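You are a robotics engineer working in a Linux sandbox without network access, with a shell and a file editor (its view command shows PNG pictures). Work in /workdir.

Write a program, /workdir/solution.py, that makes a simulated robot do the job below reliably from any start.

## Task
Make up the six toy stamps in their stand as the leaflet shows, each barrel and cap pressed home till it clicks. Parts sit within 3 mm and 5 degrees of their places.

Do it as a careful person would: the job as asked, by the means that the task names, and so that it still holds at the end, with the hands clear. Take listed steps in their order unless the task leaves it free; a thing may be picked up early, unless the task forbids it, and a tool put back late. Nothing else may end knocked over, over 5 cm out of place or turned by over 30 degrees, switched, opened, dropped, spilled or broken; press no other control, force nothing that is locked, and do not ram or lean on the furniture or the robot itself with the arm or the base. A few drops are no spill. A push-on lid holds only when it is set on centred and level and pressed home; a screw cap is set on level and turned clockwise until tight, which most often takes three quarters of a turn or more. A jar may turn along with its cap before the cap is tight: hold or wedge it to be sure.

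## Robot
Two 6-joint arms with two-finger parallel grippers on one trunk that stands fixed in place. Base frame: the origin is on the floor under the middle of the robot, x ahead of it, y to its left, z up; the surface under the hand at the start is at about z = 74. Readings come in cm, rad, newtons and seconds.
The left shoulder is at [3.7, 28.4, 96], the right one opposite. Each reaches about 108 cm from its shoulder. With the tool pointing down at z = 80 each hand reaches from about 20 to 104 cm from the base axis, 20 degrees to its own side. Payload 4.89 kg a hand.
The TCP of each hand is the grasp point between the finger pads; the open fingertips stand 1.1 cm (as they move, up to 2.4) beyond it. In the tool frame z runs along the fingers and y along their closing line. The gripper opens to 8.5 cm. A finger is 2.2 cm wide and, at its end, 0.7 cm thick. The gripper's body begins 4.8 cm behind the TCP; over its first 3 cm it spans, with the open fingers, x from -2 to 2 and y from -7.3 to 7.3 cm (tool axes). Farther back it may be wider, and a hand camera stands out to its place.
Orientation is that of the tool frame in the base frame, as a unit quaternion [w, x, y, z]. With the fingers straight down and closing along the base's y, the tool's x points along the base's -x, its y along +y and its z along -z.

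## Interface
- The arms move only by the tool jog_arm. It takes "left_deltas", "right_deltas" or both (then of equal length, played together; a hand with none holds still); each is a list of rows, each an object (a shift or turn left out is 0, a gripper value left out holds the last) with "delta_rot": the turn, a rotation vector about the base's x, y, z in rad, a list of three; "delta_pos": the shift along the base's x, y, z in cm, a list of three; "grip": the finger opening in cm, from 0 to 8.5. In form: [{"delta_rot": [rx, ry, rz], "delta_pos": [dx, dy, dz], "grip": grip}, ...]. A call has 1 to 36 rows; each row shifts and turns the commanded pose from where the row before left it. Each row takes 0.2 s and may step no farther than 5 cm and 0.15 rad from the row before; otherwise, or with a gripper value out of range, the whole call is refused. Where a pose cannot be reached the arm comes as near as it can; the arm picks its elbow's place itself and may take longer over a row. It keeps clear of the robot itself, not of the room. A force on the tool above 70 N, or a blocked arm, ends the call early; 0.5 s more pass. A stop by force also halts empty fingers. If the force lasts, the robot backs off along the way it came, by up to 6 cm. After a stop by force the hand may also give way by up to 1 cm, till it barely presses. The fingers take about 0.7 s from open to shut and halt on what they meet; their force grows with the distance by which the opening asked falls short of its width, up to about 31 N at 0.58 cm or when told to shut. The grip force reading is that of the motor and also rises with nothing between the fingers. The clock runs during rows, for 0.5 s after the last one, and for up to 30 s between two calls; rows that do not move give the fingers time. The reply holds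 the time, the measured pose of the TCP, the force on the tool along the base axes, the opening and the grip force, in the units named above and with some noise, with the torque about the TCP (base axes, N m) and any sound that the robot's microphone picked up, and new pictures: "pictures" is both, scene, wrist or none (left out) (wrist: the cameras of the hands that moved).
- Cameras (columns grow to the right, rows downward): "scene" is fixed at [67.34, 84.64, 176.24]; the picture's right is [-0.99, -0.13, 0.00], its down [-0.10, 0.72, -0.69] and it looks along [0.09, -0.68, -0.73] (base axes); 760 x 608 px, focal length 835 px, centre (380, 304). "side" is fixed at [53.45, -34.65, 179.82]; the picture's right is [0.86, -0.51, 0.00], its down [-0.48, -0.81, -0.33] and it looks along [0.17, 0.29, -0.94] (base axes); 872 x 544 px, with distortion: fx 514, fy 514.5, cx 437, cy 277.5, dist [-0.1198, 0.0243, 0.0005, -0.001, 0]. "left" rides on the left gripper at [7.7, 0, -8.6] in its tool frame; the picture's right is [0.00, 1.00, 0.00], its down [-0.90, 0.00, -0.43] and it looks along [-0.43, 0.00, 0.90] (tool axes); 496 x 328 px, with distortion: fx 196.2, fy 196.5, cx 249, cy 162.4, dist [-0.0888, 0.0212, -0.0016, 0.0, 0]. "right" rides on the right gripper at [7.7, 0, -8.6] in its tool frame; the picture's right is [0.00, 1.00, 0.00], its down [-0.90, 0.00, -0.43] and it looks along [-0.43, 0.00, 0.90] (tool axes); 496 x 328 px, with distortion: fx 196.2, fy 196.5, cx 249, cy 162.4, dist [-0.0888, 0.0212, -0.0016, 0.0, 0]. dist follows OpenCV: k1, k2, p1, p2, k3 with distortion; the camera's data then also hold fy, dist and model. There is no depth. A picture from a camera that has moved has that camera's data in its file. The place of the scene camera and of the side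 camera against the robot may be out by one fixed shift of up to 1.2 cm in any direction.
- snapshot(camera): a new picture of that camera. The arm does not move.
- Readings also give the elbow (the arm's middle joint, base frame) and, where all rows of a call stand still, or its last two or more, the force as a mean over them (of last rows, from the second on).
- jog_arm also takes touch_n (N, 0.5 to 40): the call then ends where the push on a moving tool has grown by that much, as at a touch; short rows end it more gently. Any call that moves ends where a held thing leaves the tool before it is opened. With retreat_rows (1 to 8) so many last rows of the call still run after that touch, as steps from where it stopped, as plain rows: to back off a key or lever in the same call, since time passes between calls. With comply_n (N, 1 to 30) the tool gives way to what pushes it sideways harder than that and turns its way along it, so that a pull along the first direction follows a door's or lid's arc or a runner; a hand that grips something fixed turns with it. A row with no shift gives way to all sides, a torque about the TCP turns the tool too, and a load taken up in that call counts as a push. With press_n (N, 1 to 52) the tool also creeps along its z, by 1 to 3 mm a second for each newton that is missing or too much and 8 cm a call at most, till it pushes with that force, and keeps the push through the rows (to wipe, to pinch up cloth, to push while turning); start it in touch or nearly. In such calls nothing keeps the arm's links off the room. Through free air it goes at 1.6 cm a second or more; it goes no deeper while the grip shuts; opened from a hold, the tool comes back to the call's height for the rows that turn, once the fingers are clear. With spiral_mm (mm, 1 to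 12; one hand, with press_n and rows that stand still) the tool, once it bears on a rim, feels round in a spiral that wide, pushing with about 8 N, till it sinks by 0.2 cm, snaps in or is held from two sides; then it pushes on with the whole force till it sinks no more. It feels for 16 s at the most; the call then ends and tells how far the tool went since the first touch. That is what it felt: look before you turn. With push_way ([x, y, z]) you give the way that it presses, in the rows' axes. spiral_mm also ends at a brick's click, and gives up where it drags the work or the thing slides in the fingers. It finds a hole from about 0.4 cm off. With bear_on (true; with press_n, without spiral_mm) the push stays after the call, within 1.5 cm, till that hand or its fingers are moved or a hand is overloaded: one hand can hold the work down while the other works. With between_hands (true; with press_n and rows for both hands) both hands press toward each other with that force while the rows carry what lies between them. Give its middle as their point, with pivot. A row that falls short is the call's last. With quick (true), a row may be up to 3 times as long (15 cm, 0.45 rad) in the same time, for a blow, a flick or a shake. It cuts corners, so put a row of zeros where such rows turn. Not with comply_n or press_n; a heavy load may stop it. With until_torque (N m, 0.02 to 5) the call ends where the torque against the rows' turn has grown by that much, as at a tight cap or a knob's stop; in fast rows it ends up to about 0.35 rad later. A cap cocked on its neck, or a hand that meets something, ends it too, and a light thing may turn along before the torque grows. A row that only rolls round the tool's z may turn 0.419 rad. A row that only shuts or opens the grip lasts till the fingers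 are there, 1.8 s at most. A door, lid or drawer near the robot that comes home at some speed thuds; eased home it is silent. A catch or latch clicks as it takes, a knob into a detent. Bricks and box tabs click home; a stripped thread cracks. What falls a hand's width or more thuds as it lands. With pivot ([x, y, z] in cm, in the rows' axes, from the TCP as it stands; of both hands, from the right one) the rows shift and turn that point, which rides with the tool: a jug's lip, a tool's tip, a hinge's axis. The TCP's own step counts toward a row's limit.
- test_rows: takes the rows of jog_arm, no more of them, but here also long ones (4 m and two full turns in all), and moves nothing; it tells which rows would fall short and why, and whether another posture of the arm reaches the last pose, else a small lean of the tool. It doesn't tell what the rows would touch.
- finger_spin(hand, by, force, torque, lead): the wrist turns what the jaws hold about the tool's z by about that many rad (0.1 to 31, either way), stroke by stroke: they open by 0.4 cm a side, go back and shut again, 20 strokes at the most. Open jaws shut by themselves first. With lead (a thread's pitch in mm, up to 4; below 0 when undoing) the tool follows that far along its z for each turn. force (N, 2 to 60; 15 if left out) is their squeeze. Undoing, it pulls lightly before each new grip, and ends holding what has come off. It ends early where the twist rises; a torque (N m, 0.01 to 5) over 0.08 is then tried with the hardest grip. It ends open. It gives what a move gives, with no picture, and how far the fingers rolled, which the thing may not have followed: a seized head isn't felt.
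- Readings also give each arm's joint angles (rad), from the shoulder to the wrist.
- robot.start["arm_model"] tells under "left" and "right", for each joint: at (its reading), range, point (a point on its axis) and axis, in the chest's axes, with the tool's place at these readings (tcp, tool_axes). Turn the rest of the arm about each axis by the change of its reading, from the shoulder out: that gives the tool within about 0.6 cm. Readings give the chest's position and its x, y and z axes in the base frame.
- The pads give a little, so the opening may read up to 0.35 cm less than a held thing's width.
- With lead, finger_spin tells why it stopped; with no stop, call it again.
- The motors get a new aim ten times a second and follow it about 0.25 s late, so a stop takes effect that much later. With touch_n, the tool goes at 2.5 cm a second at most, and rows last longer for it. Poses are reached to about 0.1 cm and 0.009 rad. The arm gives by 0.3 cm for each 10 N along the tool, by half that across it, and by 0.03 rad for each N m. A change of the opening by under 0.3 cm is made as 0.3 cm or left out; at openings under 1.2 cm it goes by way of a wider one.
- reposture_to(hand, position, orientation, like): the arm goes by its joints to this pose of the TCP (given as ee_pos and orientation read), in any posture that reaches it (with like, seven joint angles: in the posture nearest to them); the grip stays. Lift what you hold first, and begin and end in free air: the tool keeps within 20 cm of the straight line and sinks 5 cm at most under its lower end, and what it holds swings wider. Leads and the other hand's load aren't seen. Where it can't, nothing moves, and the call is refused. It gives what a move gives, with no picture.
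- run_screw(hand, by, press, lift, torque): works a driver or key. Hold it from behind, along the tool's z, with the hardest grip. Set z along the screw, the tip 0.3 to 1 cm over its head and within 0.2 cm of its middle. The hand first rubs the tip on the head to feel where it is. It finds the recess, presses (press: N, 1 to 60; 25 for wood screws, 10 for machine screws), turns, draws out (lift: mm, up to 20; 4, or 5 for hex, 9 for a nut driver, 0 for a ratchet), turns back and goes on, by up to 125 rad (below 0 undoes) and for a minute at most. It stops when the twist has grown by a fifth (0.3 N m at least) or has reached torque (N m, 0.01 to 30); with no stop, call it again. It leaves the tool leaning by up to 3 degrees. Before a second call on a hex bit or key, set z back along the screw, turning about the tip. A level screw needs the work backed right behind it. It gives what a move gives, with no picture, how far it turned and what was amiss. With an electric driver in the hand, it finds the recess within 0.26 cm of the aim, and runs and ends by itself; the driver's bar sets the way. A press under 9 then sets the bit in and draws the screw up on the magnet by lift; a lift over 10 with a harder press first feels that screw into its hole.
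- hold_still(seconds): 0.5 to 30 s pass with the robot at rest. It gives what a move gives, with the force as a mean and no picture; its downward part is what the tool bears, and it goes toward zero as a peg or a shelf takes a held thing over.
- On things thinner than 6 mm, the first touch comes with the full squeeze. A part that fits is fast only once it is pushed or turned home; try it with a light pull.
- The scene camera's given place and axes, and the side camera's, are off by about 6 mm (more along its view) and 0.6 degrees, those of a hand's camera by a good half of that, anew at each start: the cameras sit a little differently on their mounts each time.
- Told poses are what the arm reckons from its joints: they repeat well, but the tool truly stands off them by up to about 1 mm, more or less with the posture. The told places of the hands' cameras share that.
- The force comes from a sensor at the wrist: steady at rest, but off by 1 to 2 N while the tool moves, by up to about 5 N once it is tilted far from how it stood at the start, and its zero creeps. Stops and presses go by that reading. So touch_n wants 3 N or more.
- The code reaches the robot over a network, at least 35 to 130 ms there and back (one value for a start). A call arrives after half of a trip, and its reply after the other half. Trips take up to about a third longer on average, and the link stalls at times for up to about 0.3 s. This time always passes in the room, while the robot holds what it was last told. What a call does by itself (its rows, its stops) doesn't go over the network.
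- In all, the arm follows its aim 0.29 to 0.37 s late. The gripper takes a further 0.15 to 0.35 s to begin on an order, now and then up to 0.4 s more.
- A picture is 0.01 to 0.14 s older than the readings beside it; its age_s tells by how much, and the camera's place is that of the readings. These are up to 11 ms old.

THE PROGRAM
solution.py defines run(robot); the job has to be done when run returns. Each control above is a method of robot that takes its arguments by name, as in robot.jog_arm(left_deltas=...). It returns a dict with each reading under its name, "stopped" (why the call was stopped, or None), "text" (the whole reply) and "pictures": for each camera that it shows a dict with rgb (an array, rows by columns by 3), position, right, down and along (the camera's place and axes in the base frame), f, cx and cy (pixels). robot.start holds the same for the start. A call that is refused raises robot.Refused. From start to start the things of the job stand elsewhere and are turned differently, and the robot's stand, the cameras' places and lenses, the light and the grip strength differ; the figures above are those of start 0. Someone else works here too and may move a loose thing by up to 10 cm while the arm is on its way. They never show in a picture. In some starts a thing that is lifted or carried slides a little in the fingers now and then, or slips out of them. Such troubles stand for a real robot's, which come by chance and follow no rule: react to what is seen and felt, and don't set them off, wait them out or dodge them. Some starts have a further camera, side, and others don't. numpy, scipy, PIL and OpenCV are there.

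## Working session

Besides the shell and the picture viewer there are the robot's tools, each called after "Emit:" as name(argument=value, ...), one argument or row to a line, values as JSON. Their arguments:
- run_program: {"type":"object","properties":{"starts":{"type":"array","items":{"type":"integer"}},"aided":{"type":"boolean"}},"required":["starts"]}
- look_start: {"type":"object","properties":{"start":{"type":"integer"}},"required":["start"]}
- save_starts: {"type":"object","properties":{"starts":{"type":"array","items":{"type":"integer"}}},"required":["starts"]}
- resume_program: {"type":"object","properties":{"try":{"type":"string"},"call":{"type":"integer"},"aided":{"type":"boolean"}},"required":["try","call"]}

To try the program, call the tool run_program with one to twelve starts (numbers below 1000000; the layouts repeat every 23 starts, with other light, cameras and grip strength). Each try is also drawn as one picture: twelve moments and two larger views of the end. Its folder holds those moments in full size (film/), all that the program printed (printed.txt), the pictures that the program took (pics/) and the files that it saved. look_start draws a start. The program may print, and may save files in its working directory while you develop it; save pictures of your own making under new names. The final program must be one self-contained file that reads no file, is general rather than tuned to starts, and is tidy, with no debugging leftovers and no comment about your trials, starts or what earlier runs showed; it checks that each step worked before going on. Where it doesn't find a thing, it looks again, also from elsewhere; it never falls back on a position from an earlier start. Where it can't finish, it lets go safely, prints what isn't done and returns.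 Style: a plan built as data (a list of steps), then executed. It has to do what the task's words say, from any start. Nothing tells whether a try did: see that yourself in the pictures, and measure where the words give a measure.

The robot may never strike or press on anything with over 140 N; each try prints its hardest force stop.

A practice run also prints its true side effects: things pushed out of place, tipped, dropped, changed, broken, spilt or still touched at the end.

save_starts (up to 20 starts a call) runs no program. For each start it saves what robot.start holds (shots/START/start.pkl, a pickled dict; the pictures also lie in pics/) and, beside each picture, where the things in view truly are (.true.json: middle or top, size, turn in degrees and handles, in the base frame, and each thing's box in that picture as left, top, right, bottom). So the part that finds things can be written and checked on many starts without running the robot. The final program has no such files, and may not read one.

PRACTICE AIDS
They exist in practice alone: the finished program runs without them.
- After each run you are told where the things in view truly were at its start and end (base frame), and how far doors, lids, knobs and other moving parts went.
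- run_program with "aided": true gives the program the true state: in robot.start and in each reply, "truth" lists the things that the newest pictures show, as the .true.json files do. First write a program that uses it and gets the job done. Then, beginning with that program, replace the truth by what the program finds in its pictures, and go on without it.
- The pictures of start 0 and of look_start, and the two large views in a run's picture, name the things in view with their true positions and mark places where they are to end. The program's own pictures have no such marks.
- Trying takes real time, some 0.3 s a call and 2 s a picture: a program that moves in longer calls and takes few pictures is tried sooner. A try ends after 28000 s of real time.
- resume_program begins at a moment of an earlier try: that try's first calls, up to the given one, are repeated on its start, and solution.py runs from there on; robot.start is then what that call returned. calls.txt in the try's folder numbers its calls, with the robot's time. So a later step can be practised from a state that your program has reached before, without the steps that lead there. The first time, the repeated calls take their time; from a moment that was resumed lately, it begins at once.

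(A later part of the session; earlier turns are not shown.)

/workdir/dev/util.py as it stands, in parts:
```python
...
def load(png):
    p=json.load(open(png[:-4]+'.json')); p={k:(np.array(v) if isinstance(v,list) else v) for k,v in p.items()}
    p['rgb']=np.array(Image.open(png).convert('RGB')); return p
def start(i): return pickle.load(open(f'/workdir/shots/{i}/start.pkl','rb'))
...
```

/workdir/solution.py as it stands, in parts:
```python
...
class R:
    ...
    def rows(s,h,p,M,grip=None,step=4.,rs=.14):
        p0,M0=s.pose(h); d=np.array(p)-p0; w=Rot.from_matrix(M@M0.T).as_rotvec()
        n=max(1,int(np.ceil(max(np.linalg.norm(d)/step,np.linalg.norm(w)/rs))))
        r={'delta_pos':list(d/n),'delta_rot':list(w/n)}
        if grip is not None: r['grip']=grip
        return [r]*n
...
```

View /workdir/v/a.png

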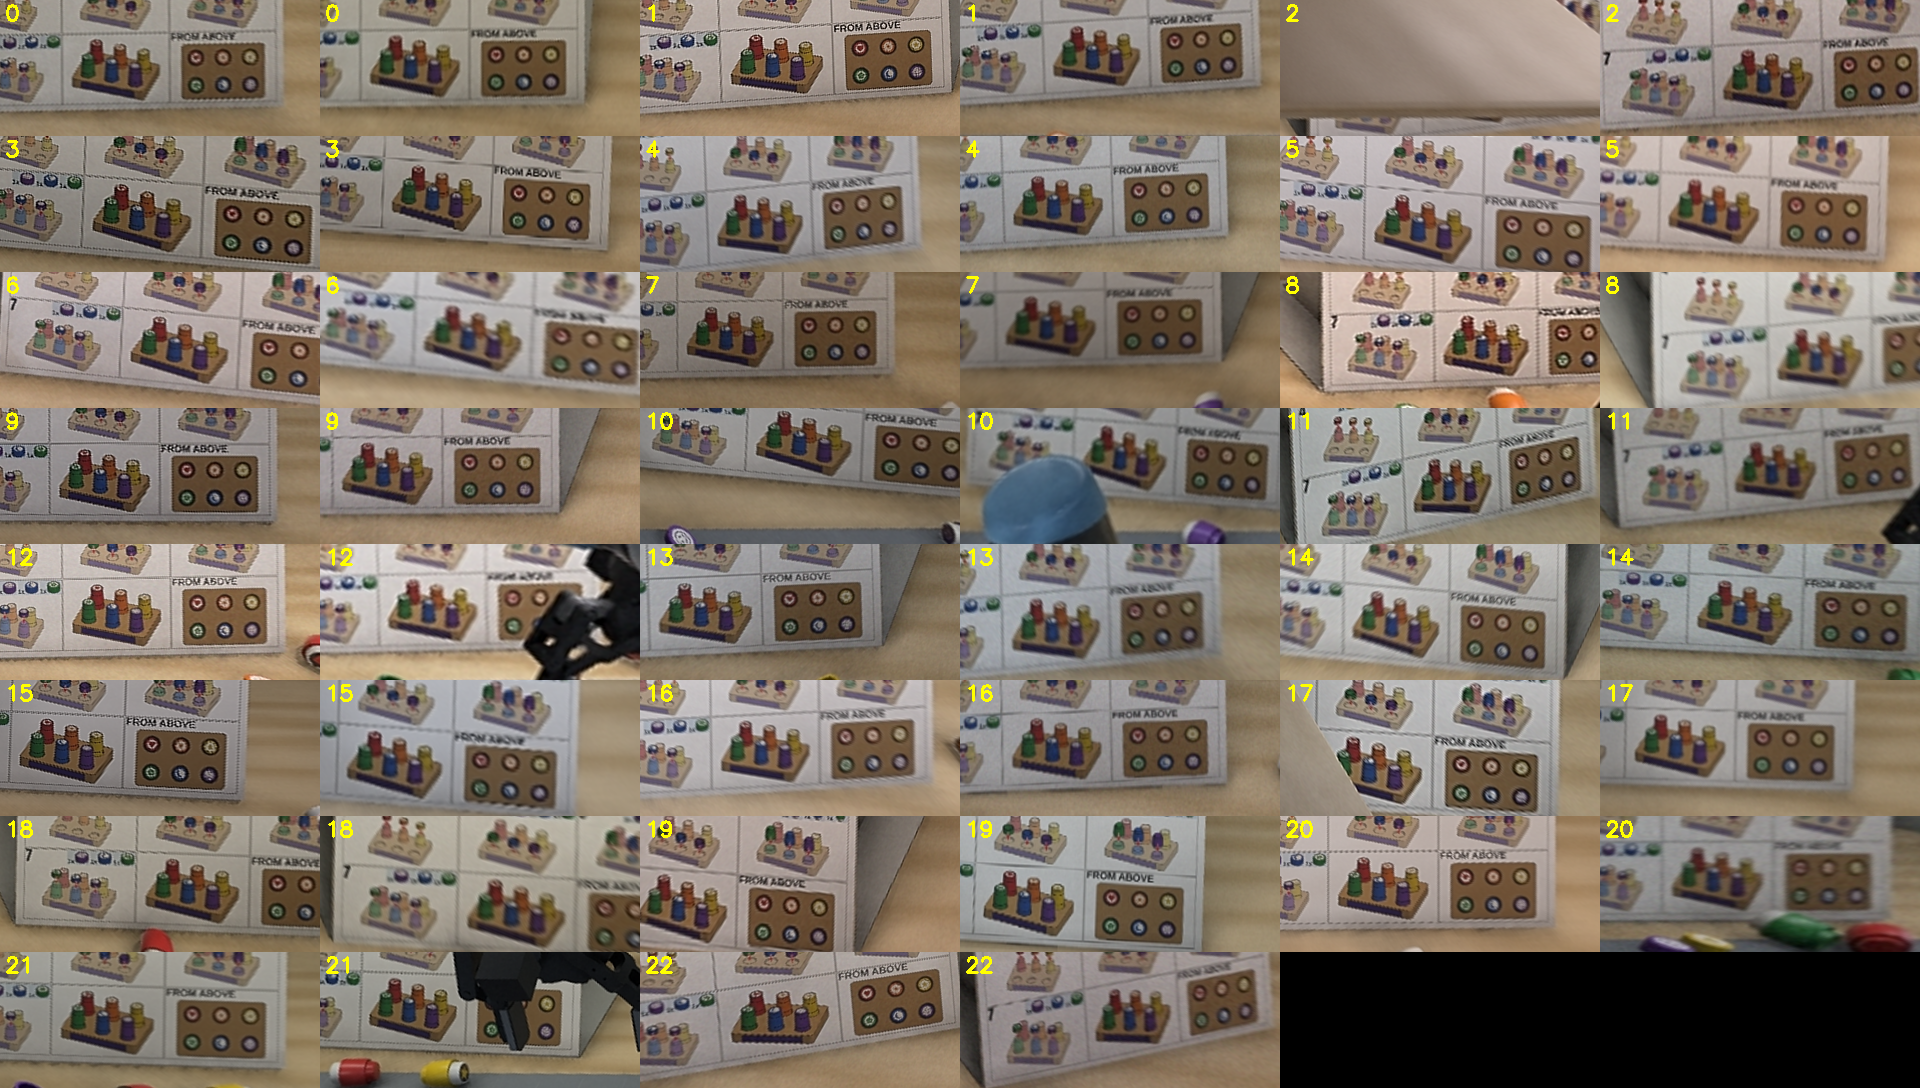

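View /workdir/v/b.png

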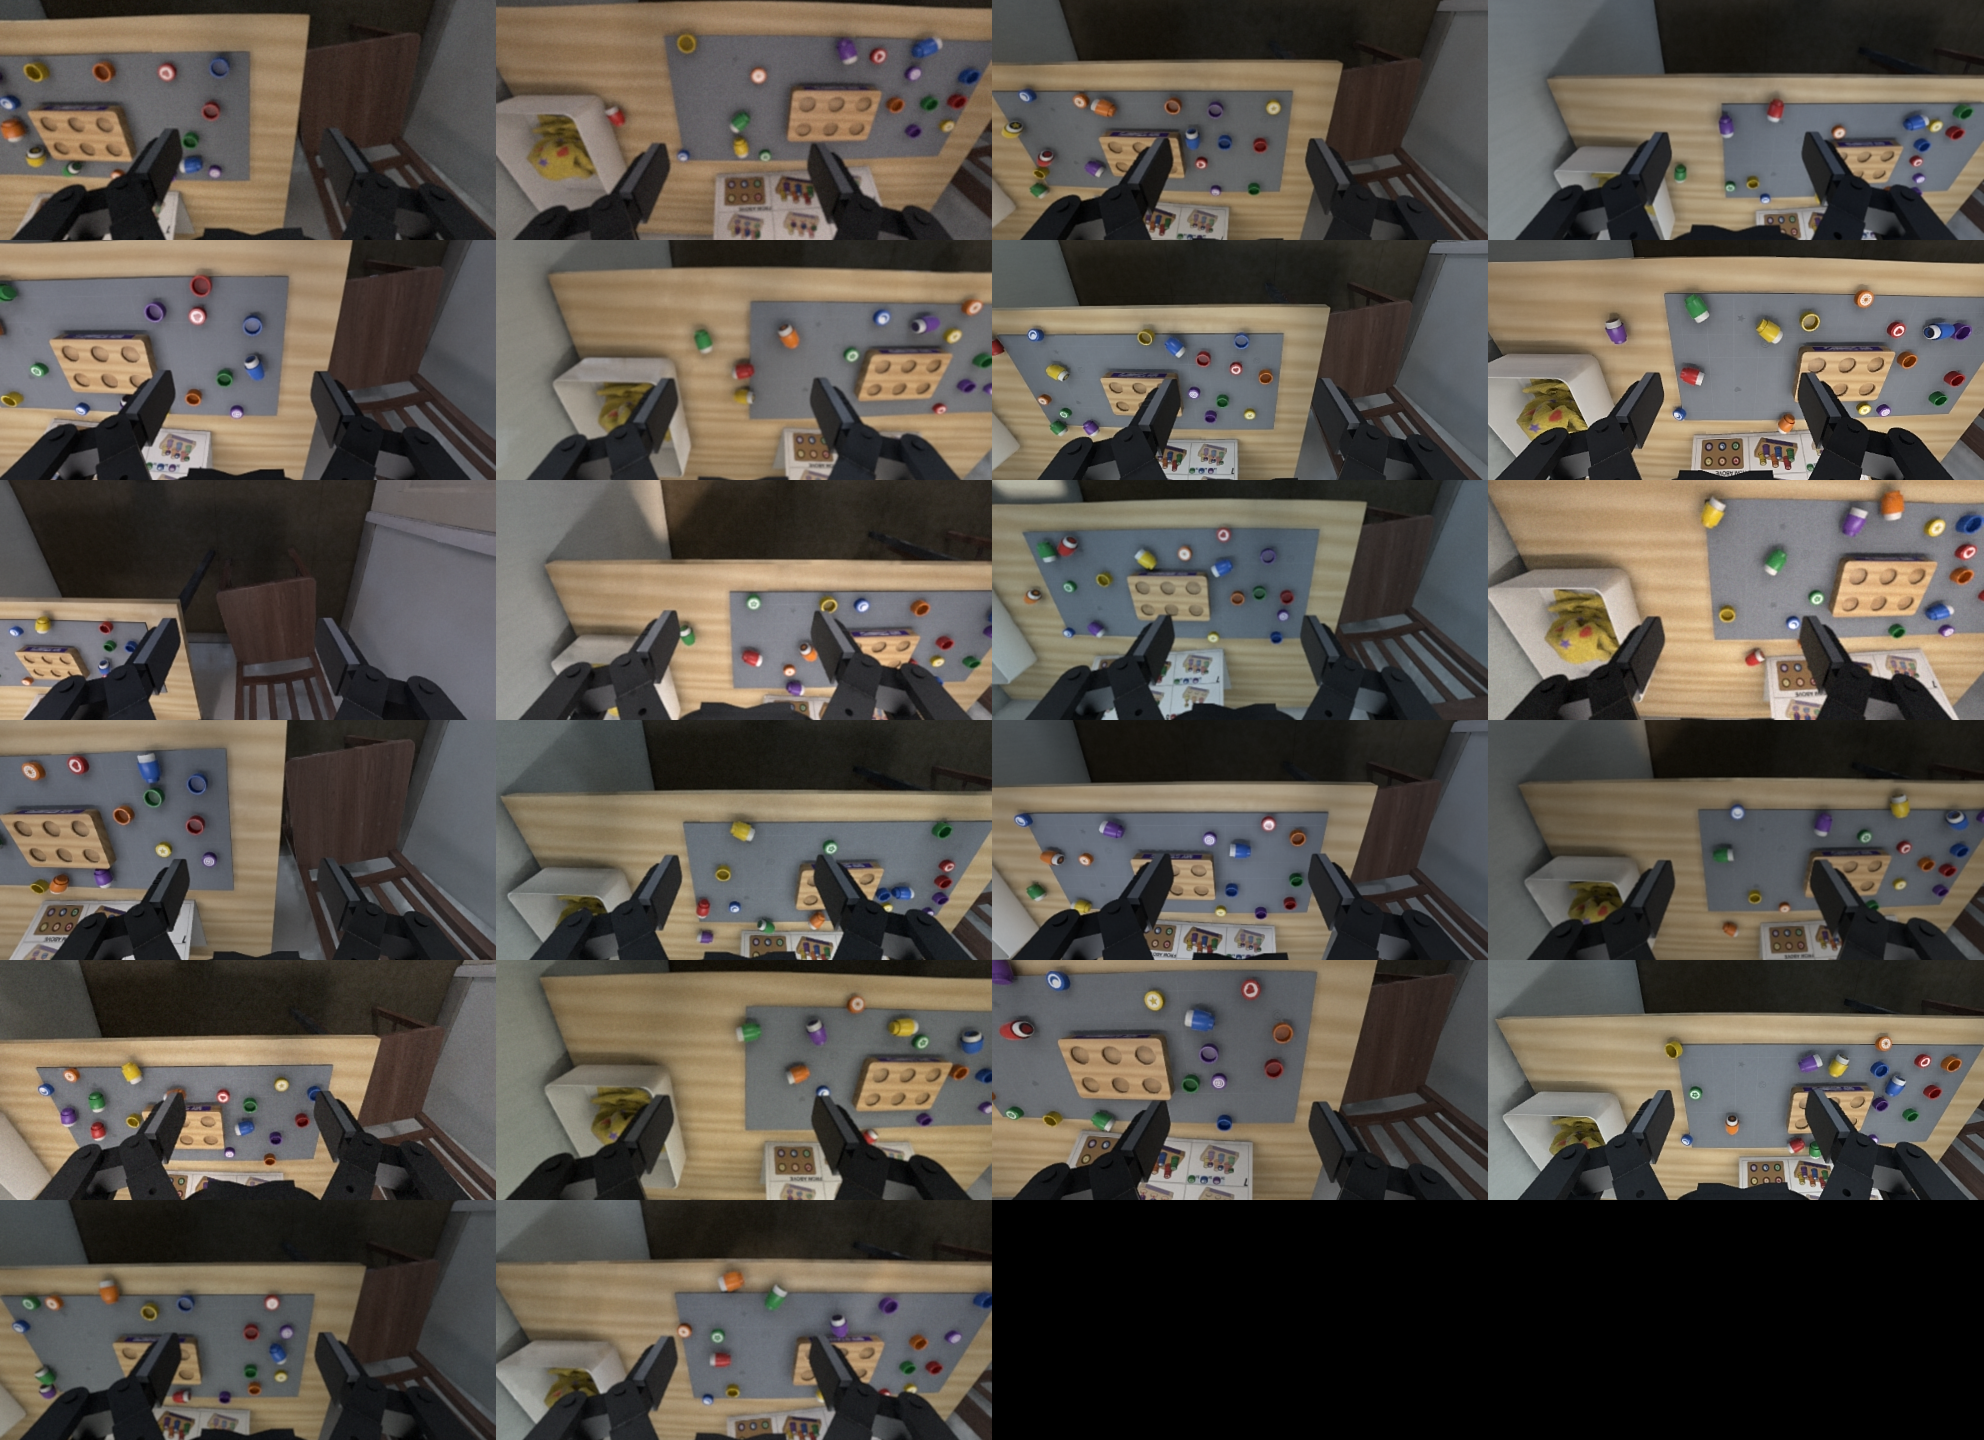

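```bash
cd /workdir; python3 -c "
import sys; sys.path.insert(0,'dev')
from util import *
from scipy.spatial.transform import Rotation as Rot
for i in range(0,23):
  s=start(i); o=''
  for h in ('left','right'):
    q=s[h+'_orientation'];M=Rot.from_quat([*q[1:],q[0]]).as_matrix();p=s['pictures'][h]
    o+=f\"{np.round((p['position']-s[h+'_ee_pos'])@M,1)} {np.round(p['along']@M,2)} {np.round(p['right']@M,2)} f{p['f']} {p['rgb'].shape[:2]} {p['dist'][:2]}| \"
  print(i,o)
"
```

```text
0 [ 7.6 -0.  -8.7] [-0.43 -0.    0.9 ] [-0.  1.  0.] f196.2 (328, 496) [-0.0888  0.0212]| [ 7.6  0.  -8.5] [-0.43 -0.    0.9 ] [-0.  1.  0.] f196.2 (328, 496) [-0.0888  0.0212]| 
1 [ 7.7  0.  -8.7] [-0.43  0.    0.9 ] [0. 1. 0.] f196.2 (328, 496) [-0.0888  0.0212]| [ 7.8  0.  -8.5] [-0.43  0.    0.9 ] [ 0.  1. -0.] f196.2 (328, 496) [-0.0888  0.0212]| 
2 [ 7.7  0.  -8.7] [-0.43 -0.    0.9 ] [-0.  1.  0.] f196.2 (328, 496) [-0.0888  0.0212]| [ 7.8 -0.  -8.5] [-0.43 -0.    0.9 ] [-0.  1.  0.] f196.2 (328, 496) [-0.0888  0.0212]| 
3 [ 7.7  0.  -8.7] [-0.43  0.    0.9 ] [-0.  1. -0.] f196.2 (328, 496) [-0.0888  0.0212]| [ 7.7  0.1 -8.4] [-0.43 -0.    0.9 ] [-0.  1.  0.] f196.2 (328, 496) [-0.0888  0.0212]| 
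4 [ 7.7 -0.1 -8.6] [-0.43  0.    0.9 ] [-0.  1. -0.] f196.2 (328, 496) [-0.0888  0.0212]| [ 7.6 -0.1 -8.5] [-0.43  0.    0.9 ] [-0.  1. -0.] f196.2 (328, 496) [-0.0888  0.0212]| 
5 [ 7.7 -0.  -8.7] [-0.43 -0.    0.9 ] [-0.  1.  0.] f196.2 (328, 496) [-0.0888  0.0212]| [ 7.6 -0.1 -8.5] [-0.43  0.    0.9 ] [-0.  1. -0.] f196.2 (328, 496) [-0.0888  0.0212]| 
6 [ 7.7 -0.  -8.7] [-0.43  0.    0.9 ] [-0.  1. -0.] f196.2 (328, 496) [-0.0888  0.0212]| [ 7.7 -0.  -8.5] [-0.43  0.    0.9 ] [-0.  1. -0.] f196.2 (328, 496) [-0.0888  0.0212]| 
7 [ 7.7  0.  -8.7] [-0.43  0.    0.9 ] [ 0.  1. -0.] f196.2 (328, 496) [-0.0888  0.0212]| [ 7.7  0.1 -8.5] [-0.43  0.    0.9 ] [-0.  1. -0.] f196.2 (328, 496) [-0.0888  0.0212]| 
8 [ 7.7 -0.  -8.7] [-0.43  0.    0.9 ] [ 0.  1. -0.] f196.2 (328, 496) [-0.0888  0.0212]| [ 7.7  0.1 -8.5] [-0.43 -0.    0.9 ] [0. 1. 0.] f196.2 (328, 496) [-0.0888  0.0212]| 
9 [ 7.7 -0.  -8.7] [-0.43  0.    0.9 ] [-0.  1. -0.] f196.2 (328, 496) [-0.0888  0.0212]| [ 7.6 -0.  -8.5] [-0.43 -0.    0.9 ] [0. 1. 0.] f196.2 (328, 496) [-0.0888  0.0212]| 
10 [ 7.7 -0.  -8.7] [-0.43 -0.    0.9 ] [-0.  1.  0.] f196.2 (328, 496) [-0.0888  0.0212]| [ 7.7 -0.1 -8.5] [-0.43  0.    0.9 ] [-0.  1. -0.] f196.2 (328, 496) [-0.0888  0.0212]| 
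11 [ 7.7 -0.  -8.7] [-0.43  0.    0.9 ] [0. 1. 0.] f196.2 (328, 496) [-0.0888  0.0212]| [ 7.6  0.  -8.5] [-0.43 -0.    0.9 ] [-0.  1.  0.] f196.2 (328, 496) [-0.0888  0.0212]| 
12 [ 7.7 -0.  -8.7] [-0.43  0.    0.9 ] [-0.  1. -0.] f196.2 (328, 496) [-0.0888  0.0212]| [ 7.7 -0.1 -8.5] [-0.43  0.    0.9 ] [-0.  1. -0.] f196.2 (328, 496) [-0.0888  0.0212]| 
13 [ 7.7  0.  -8.7] [-0.43 -0.    0.9 ] [0. 1. 0.] f196.2 (328, 496) [-0.0888  0.0212]| [ 7.8 -0.1 -8.5] [-0.43  0.    0.9 ] [0. 1. 0.] f196.2 (328, 496) [-0.0888  0.0212]| 
14 [ 7.7  0.  -8.7] [-0.43  0.    0.9 ] [ 0.  1. -0.] f196.2 (328, 496) [-0.0888  0.0212]| [ 7.7  0.1 -8.5] [-0.43  0.    0.9 ] [ 0.  1. -0.] f196.2 (328, 496) [-0.0888  0.0212]| 
15 [ 7.7  0.  -8.7] [-0.43 -0.    0.9 ] [-0.  1.  0.] f196.2 (328, 496) [-0.0888  0.0212]| [ 7.8  0.  -8.5] [-0.43 -0.    0.9 ] [0. 1. 0.] f196.2 (328, 496) [-0.0888  0.0212]| 
16 [ 7.7  0.  -8.6] [-0.43 -0.    0.9 ] [-0.  1.  0.] f196.2 (328, 496) [-0.0888  0.0212]| [ 7.7  0.1 -8.5] [-0.43 -0.    0.9 ] [-0.  1.  0.] f196.2 (328, 496) [-0.0888  0.0212]| 
17 [ 7.7  0.  -8.6] [-0.43  0.    0.9 ] [0. 1. 0.] f196.2 (328, 496) [-0.0888  0.0212]| [ 7.7  0.1 -8.5] [-0.43  0.    0.9 ] [0. 1. 0.] f196.2 (328, 496) [-0.0888  0.0212]| 
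18 [ 7.7  0.  -8.7] [-0.43 -0.    0.9 ] [-0.  1. -0.] f196.2 (328, 496) [-0.0888  0.0212]| [ 7.7  0.1 -8.5] [-0.43  0.    0.9 ] [-0.  1. -0.] f196.2 (328, 496) [-0.0888  0.0212]| 
19 [ 7.7 -0.  -8.7] [-0.43 -0.    0.9 ] [0. 1. 0.] f196.2 (328, 496) [-0.0888  0.0212]| [ 7.7  0.1 -8.5] [-0.43 -0.    0.9 ] [-0.  1.  0.] f196.2 (328, 496) [-0.0888  0.0212]| 
20 [ 7.7  0.  -8.7] [-0.43  0.    0.9 ] [ 0.  1. -0.] f196.2 (328, 496) [-0.0888  0.0212]| [ 7.6  0.1 -8.5] [-0.43  0.    0.9 ] [ 0.  1. -0.] f196.2 (328, 496) [-0.0888  0.0212]| 
21 [ 7.7 -0.  -8.7] [-0.43  0.    0.9 ] [-0.  1. -0.] f196.2 (328, 496) [-0.0888  0.0212]| [ 7.7 -0.1 -8.5] [-0.43  0.    0.9 ] [ 0.  1. -0.] f196.2 (328, 496) [-0.0888  0.0212]| 
22 [ 7.7  0.  -8.7] [-0.43 -0.    0.9 ] [-0.  1.  0.] f196.2 (328, 496) [-0.0888  0.0212]| [ 7.8  0.1 -8.5] [-0.43 -0.    0.9 ] [-0.  1.  0.] f196.2 (328, 496) [-0.0888  0.0212]| 
```

```bash
cd /workdir; cat > dev/rec.py <<'E'

# ---- development recorder ----
import pickle as _pk
class _Rec:
    def __init__(s, robot):
        s.r = robot; s.Refused = robot.Refused; s.start = robot.start
        s.f = open('log.pkl', 'wb'); s.put('start', {}, robot.start); s.n = 0
    def put(s, name, kw, r):
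        _pk.dump((name, kw, r), s.f); s.f.flush()
    def __getattr__(s, name):
        def call(**kw):
            r = getattr(s.r, name)(**kw); s.n += 1; s.put(name, kw, r); return r
        return call
_run = run
def run(robot):
    _run(_Rec(robot))
E
cat >> dev/util.py <<'E'
def log(run):
    out=[]
    with open(glob.glob(f'/workdir/runs/{run}*/log.pkl')[0],'rb') as f:
        while True:
            try: out.append(pickle.load(f))
            except EOFError: return out
E
cat > dev/collect.py <<'E'
import numpy as np
from scipy.spatial.transform import Rotation as Rot
DOWN=np.diag([-1.,1,-1])
def Rz(a): return Rot.from_rotvec([0,0,np.radians(a)]).as_matrix()
def Ry(a): return Rot.from_rotvec([0,np.radians(a),0]).as_matrix()
def ori(yaw=0,pitch=0): return Rz(yaw)@Ry(-pitch)@DOWN
def kin(h,p,M):
    side=1 if h=='left' else -1
    z=M[:,2]; w=p-24.2*z-[6,42*side,96]; psi=np.arctan2(w[1],w[0])+side*np.arcsin(13.4/np.hypot(*w[:2]))
    el=np.array([-np.sin(psi),np.cos(psi),0]); a=np.cross(z,el);a/=np.linalg.norm(a)
    return np.linalg.norm(w-10*a+side*13.4*el),np.arctan2(a@M[:,1],-a@M[:,0])
def run(robot):
    cur={h:(np.array(robot.start[h+'_ee_pos']),0,0) for h in ('left','right')}; last=[robot.start]
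    rng=np.random.default_rng(int(robot.start['left_ee_pos'][0]*100))
    def go(h,p,yaw=0,pitch=0,grip=8.5,pic='wrist'):
        p=np.array(p,float); p0,y0,t0=cur[h]; q=last[0][h+'_orientation']; M=Rot.from_quat([*q[1:],q[0]]).as_matrix(); P=np.array(last[0][h+'_ee_pos'])
        n=int(max(np.linalg.norm(p-p0)/4,(abs(yaw-y0)+abs(pitch-t0))/7.5,3))+1; rows=[]
        for s in np.arange(1,n+1)/n:
            Q=p0+s*(p-p0);N=ori(y0+s*(yaw-y0),t0+s*(pitch-t0))
            rows.append({'delta_pos':list(Q-P),'delta_rot':list(Rot.from_matrix(N@M.T).as_rotvec()),'grip':grip});P,M=Q,N
        rows.append({'grip':grip})
        while len(rows)>36: robot.jog_arm(**{h+'_deltas':rows[:30]}); rows=rows[30:]
        last[0]=robot.jog_arm(**{h+'_deltas':rows},pictures=pic); cur[h]=(p,yaw,pitch)
        if last[0]['stopped']: print(last[0]['stopped'])
    T=robot.start['truth']; T=T['things'] if isinstance(T,dict) else T
    c=np.array([t['centre'] for t in T if 'barrel' not in t['name']]); S=np.array([(c[:,0].min()+c[:,0].max())/2,c[:,1].max()-31,77.3])
    go('right',[52,-42,100],pic='none')
    for h,s in (('left',1),('right',-1)):
        for y in (44,24,2): go(h,[68,s*y,97])
        for yaw,pitch,d in [(0,0,21),(75,0,21),(-75,0,21),(0,25,24)]:
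            M=ori(yaw,pitch); p=S-M@(np.array([7.7,0,-8.6])+np.array([-.43,0,.9])*d)
            while kin(h,p,M)[0]>80: p=p-[.9,-s*.4,0]
            go(h,p,yaw,pitch)
        k=0
        for t in sorted(T,key=lambda t:-t['tilt']%94*100+rng.random()):
            C=np.array(t['centre'])
            if (C[1]-S[1])*s<0 or k>=5: continue
            for _ in range(30):
                yaw=rng.uniform(-50,50)-s*20;pitch=rng.choice([0,0,15,30]);p=C+[0,0,8.5+pitch/15]
                if kin(h,p,ori(yaw,pitch))[0]<80 and C[1]>S[1]-42:
                    go(h,p,yaw,pitch,grip=5.0);k+=1;break
        go(h,[52,42*s,100],pic='none')
E
cat dev/collect.py dev/rec.py > solution.py
```

```text
(no output)
```

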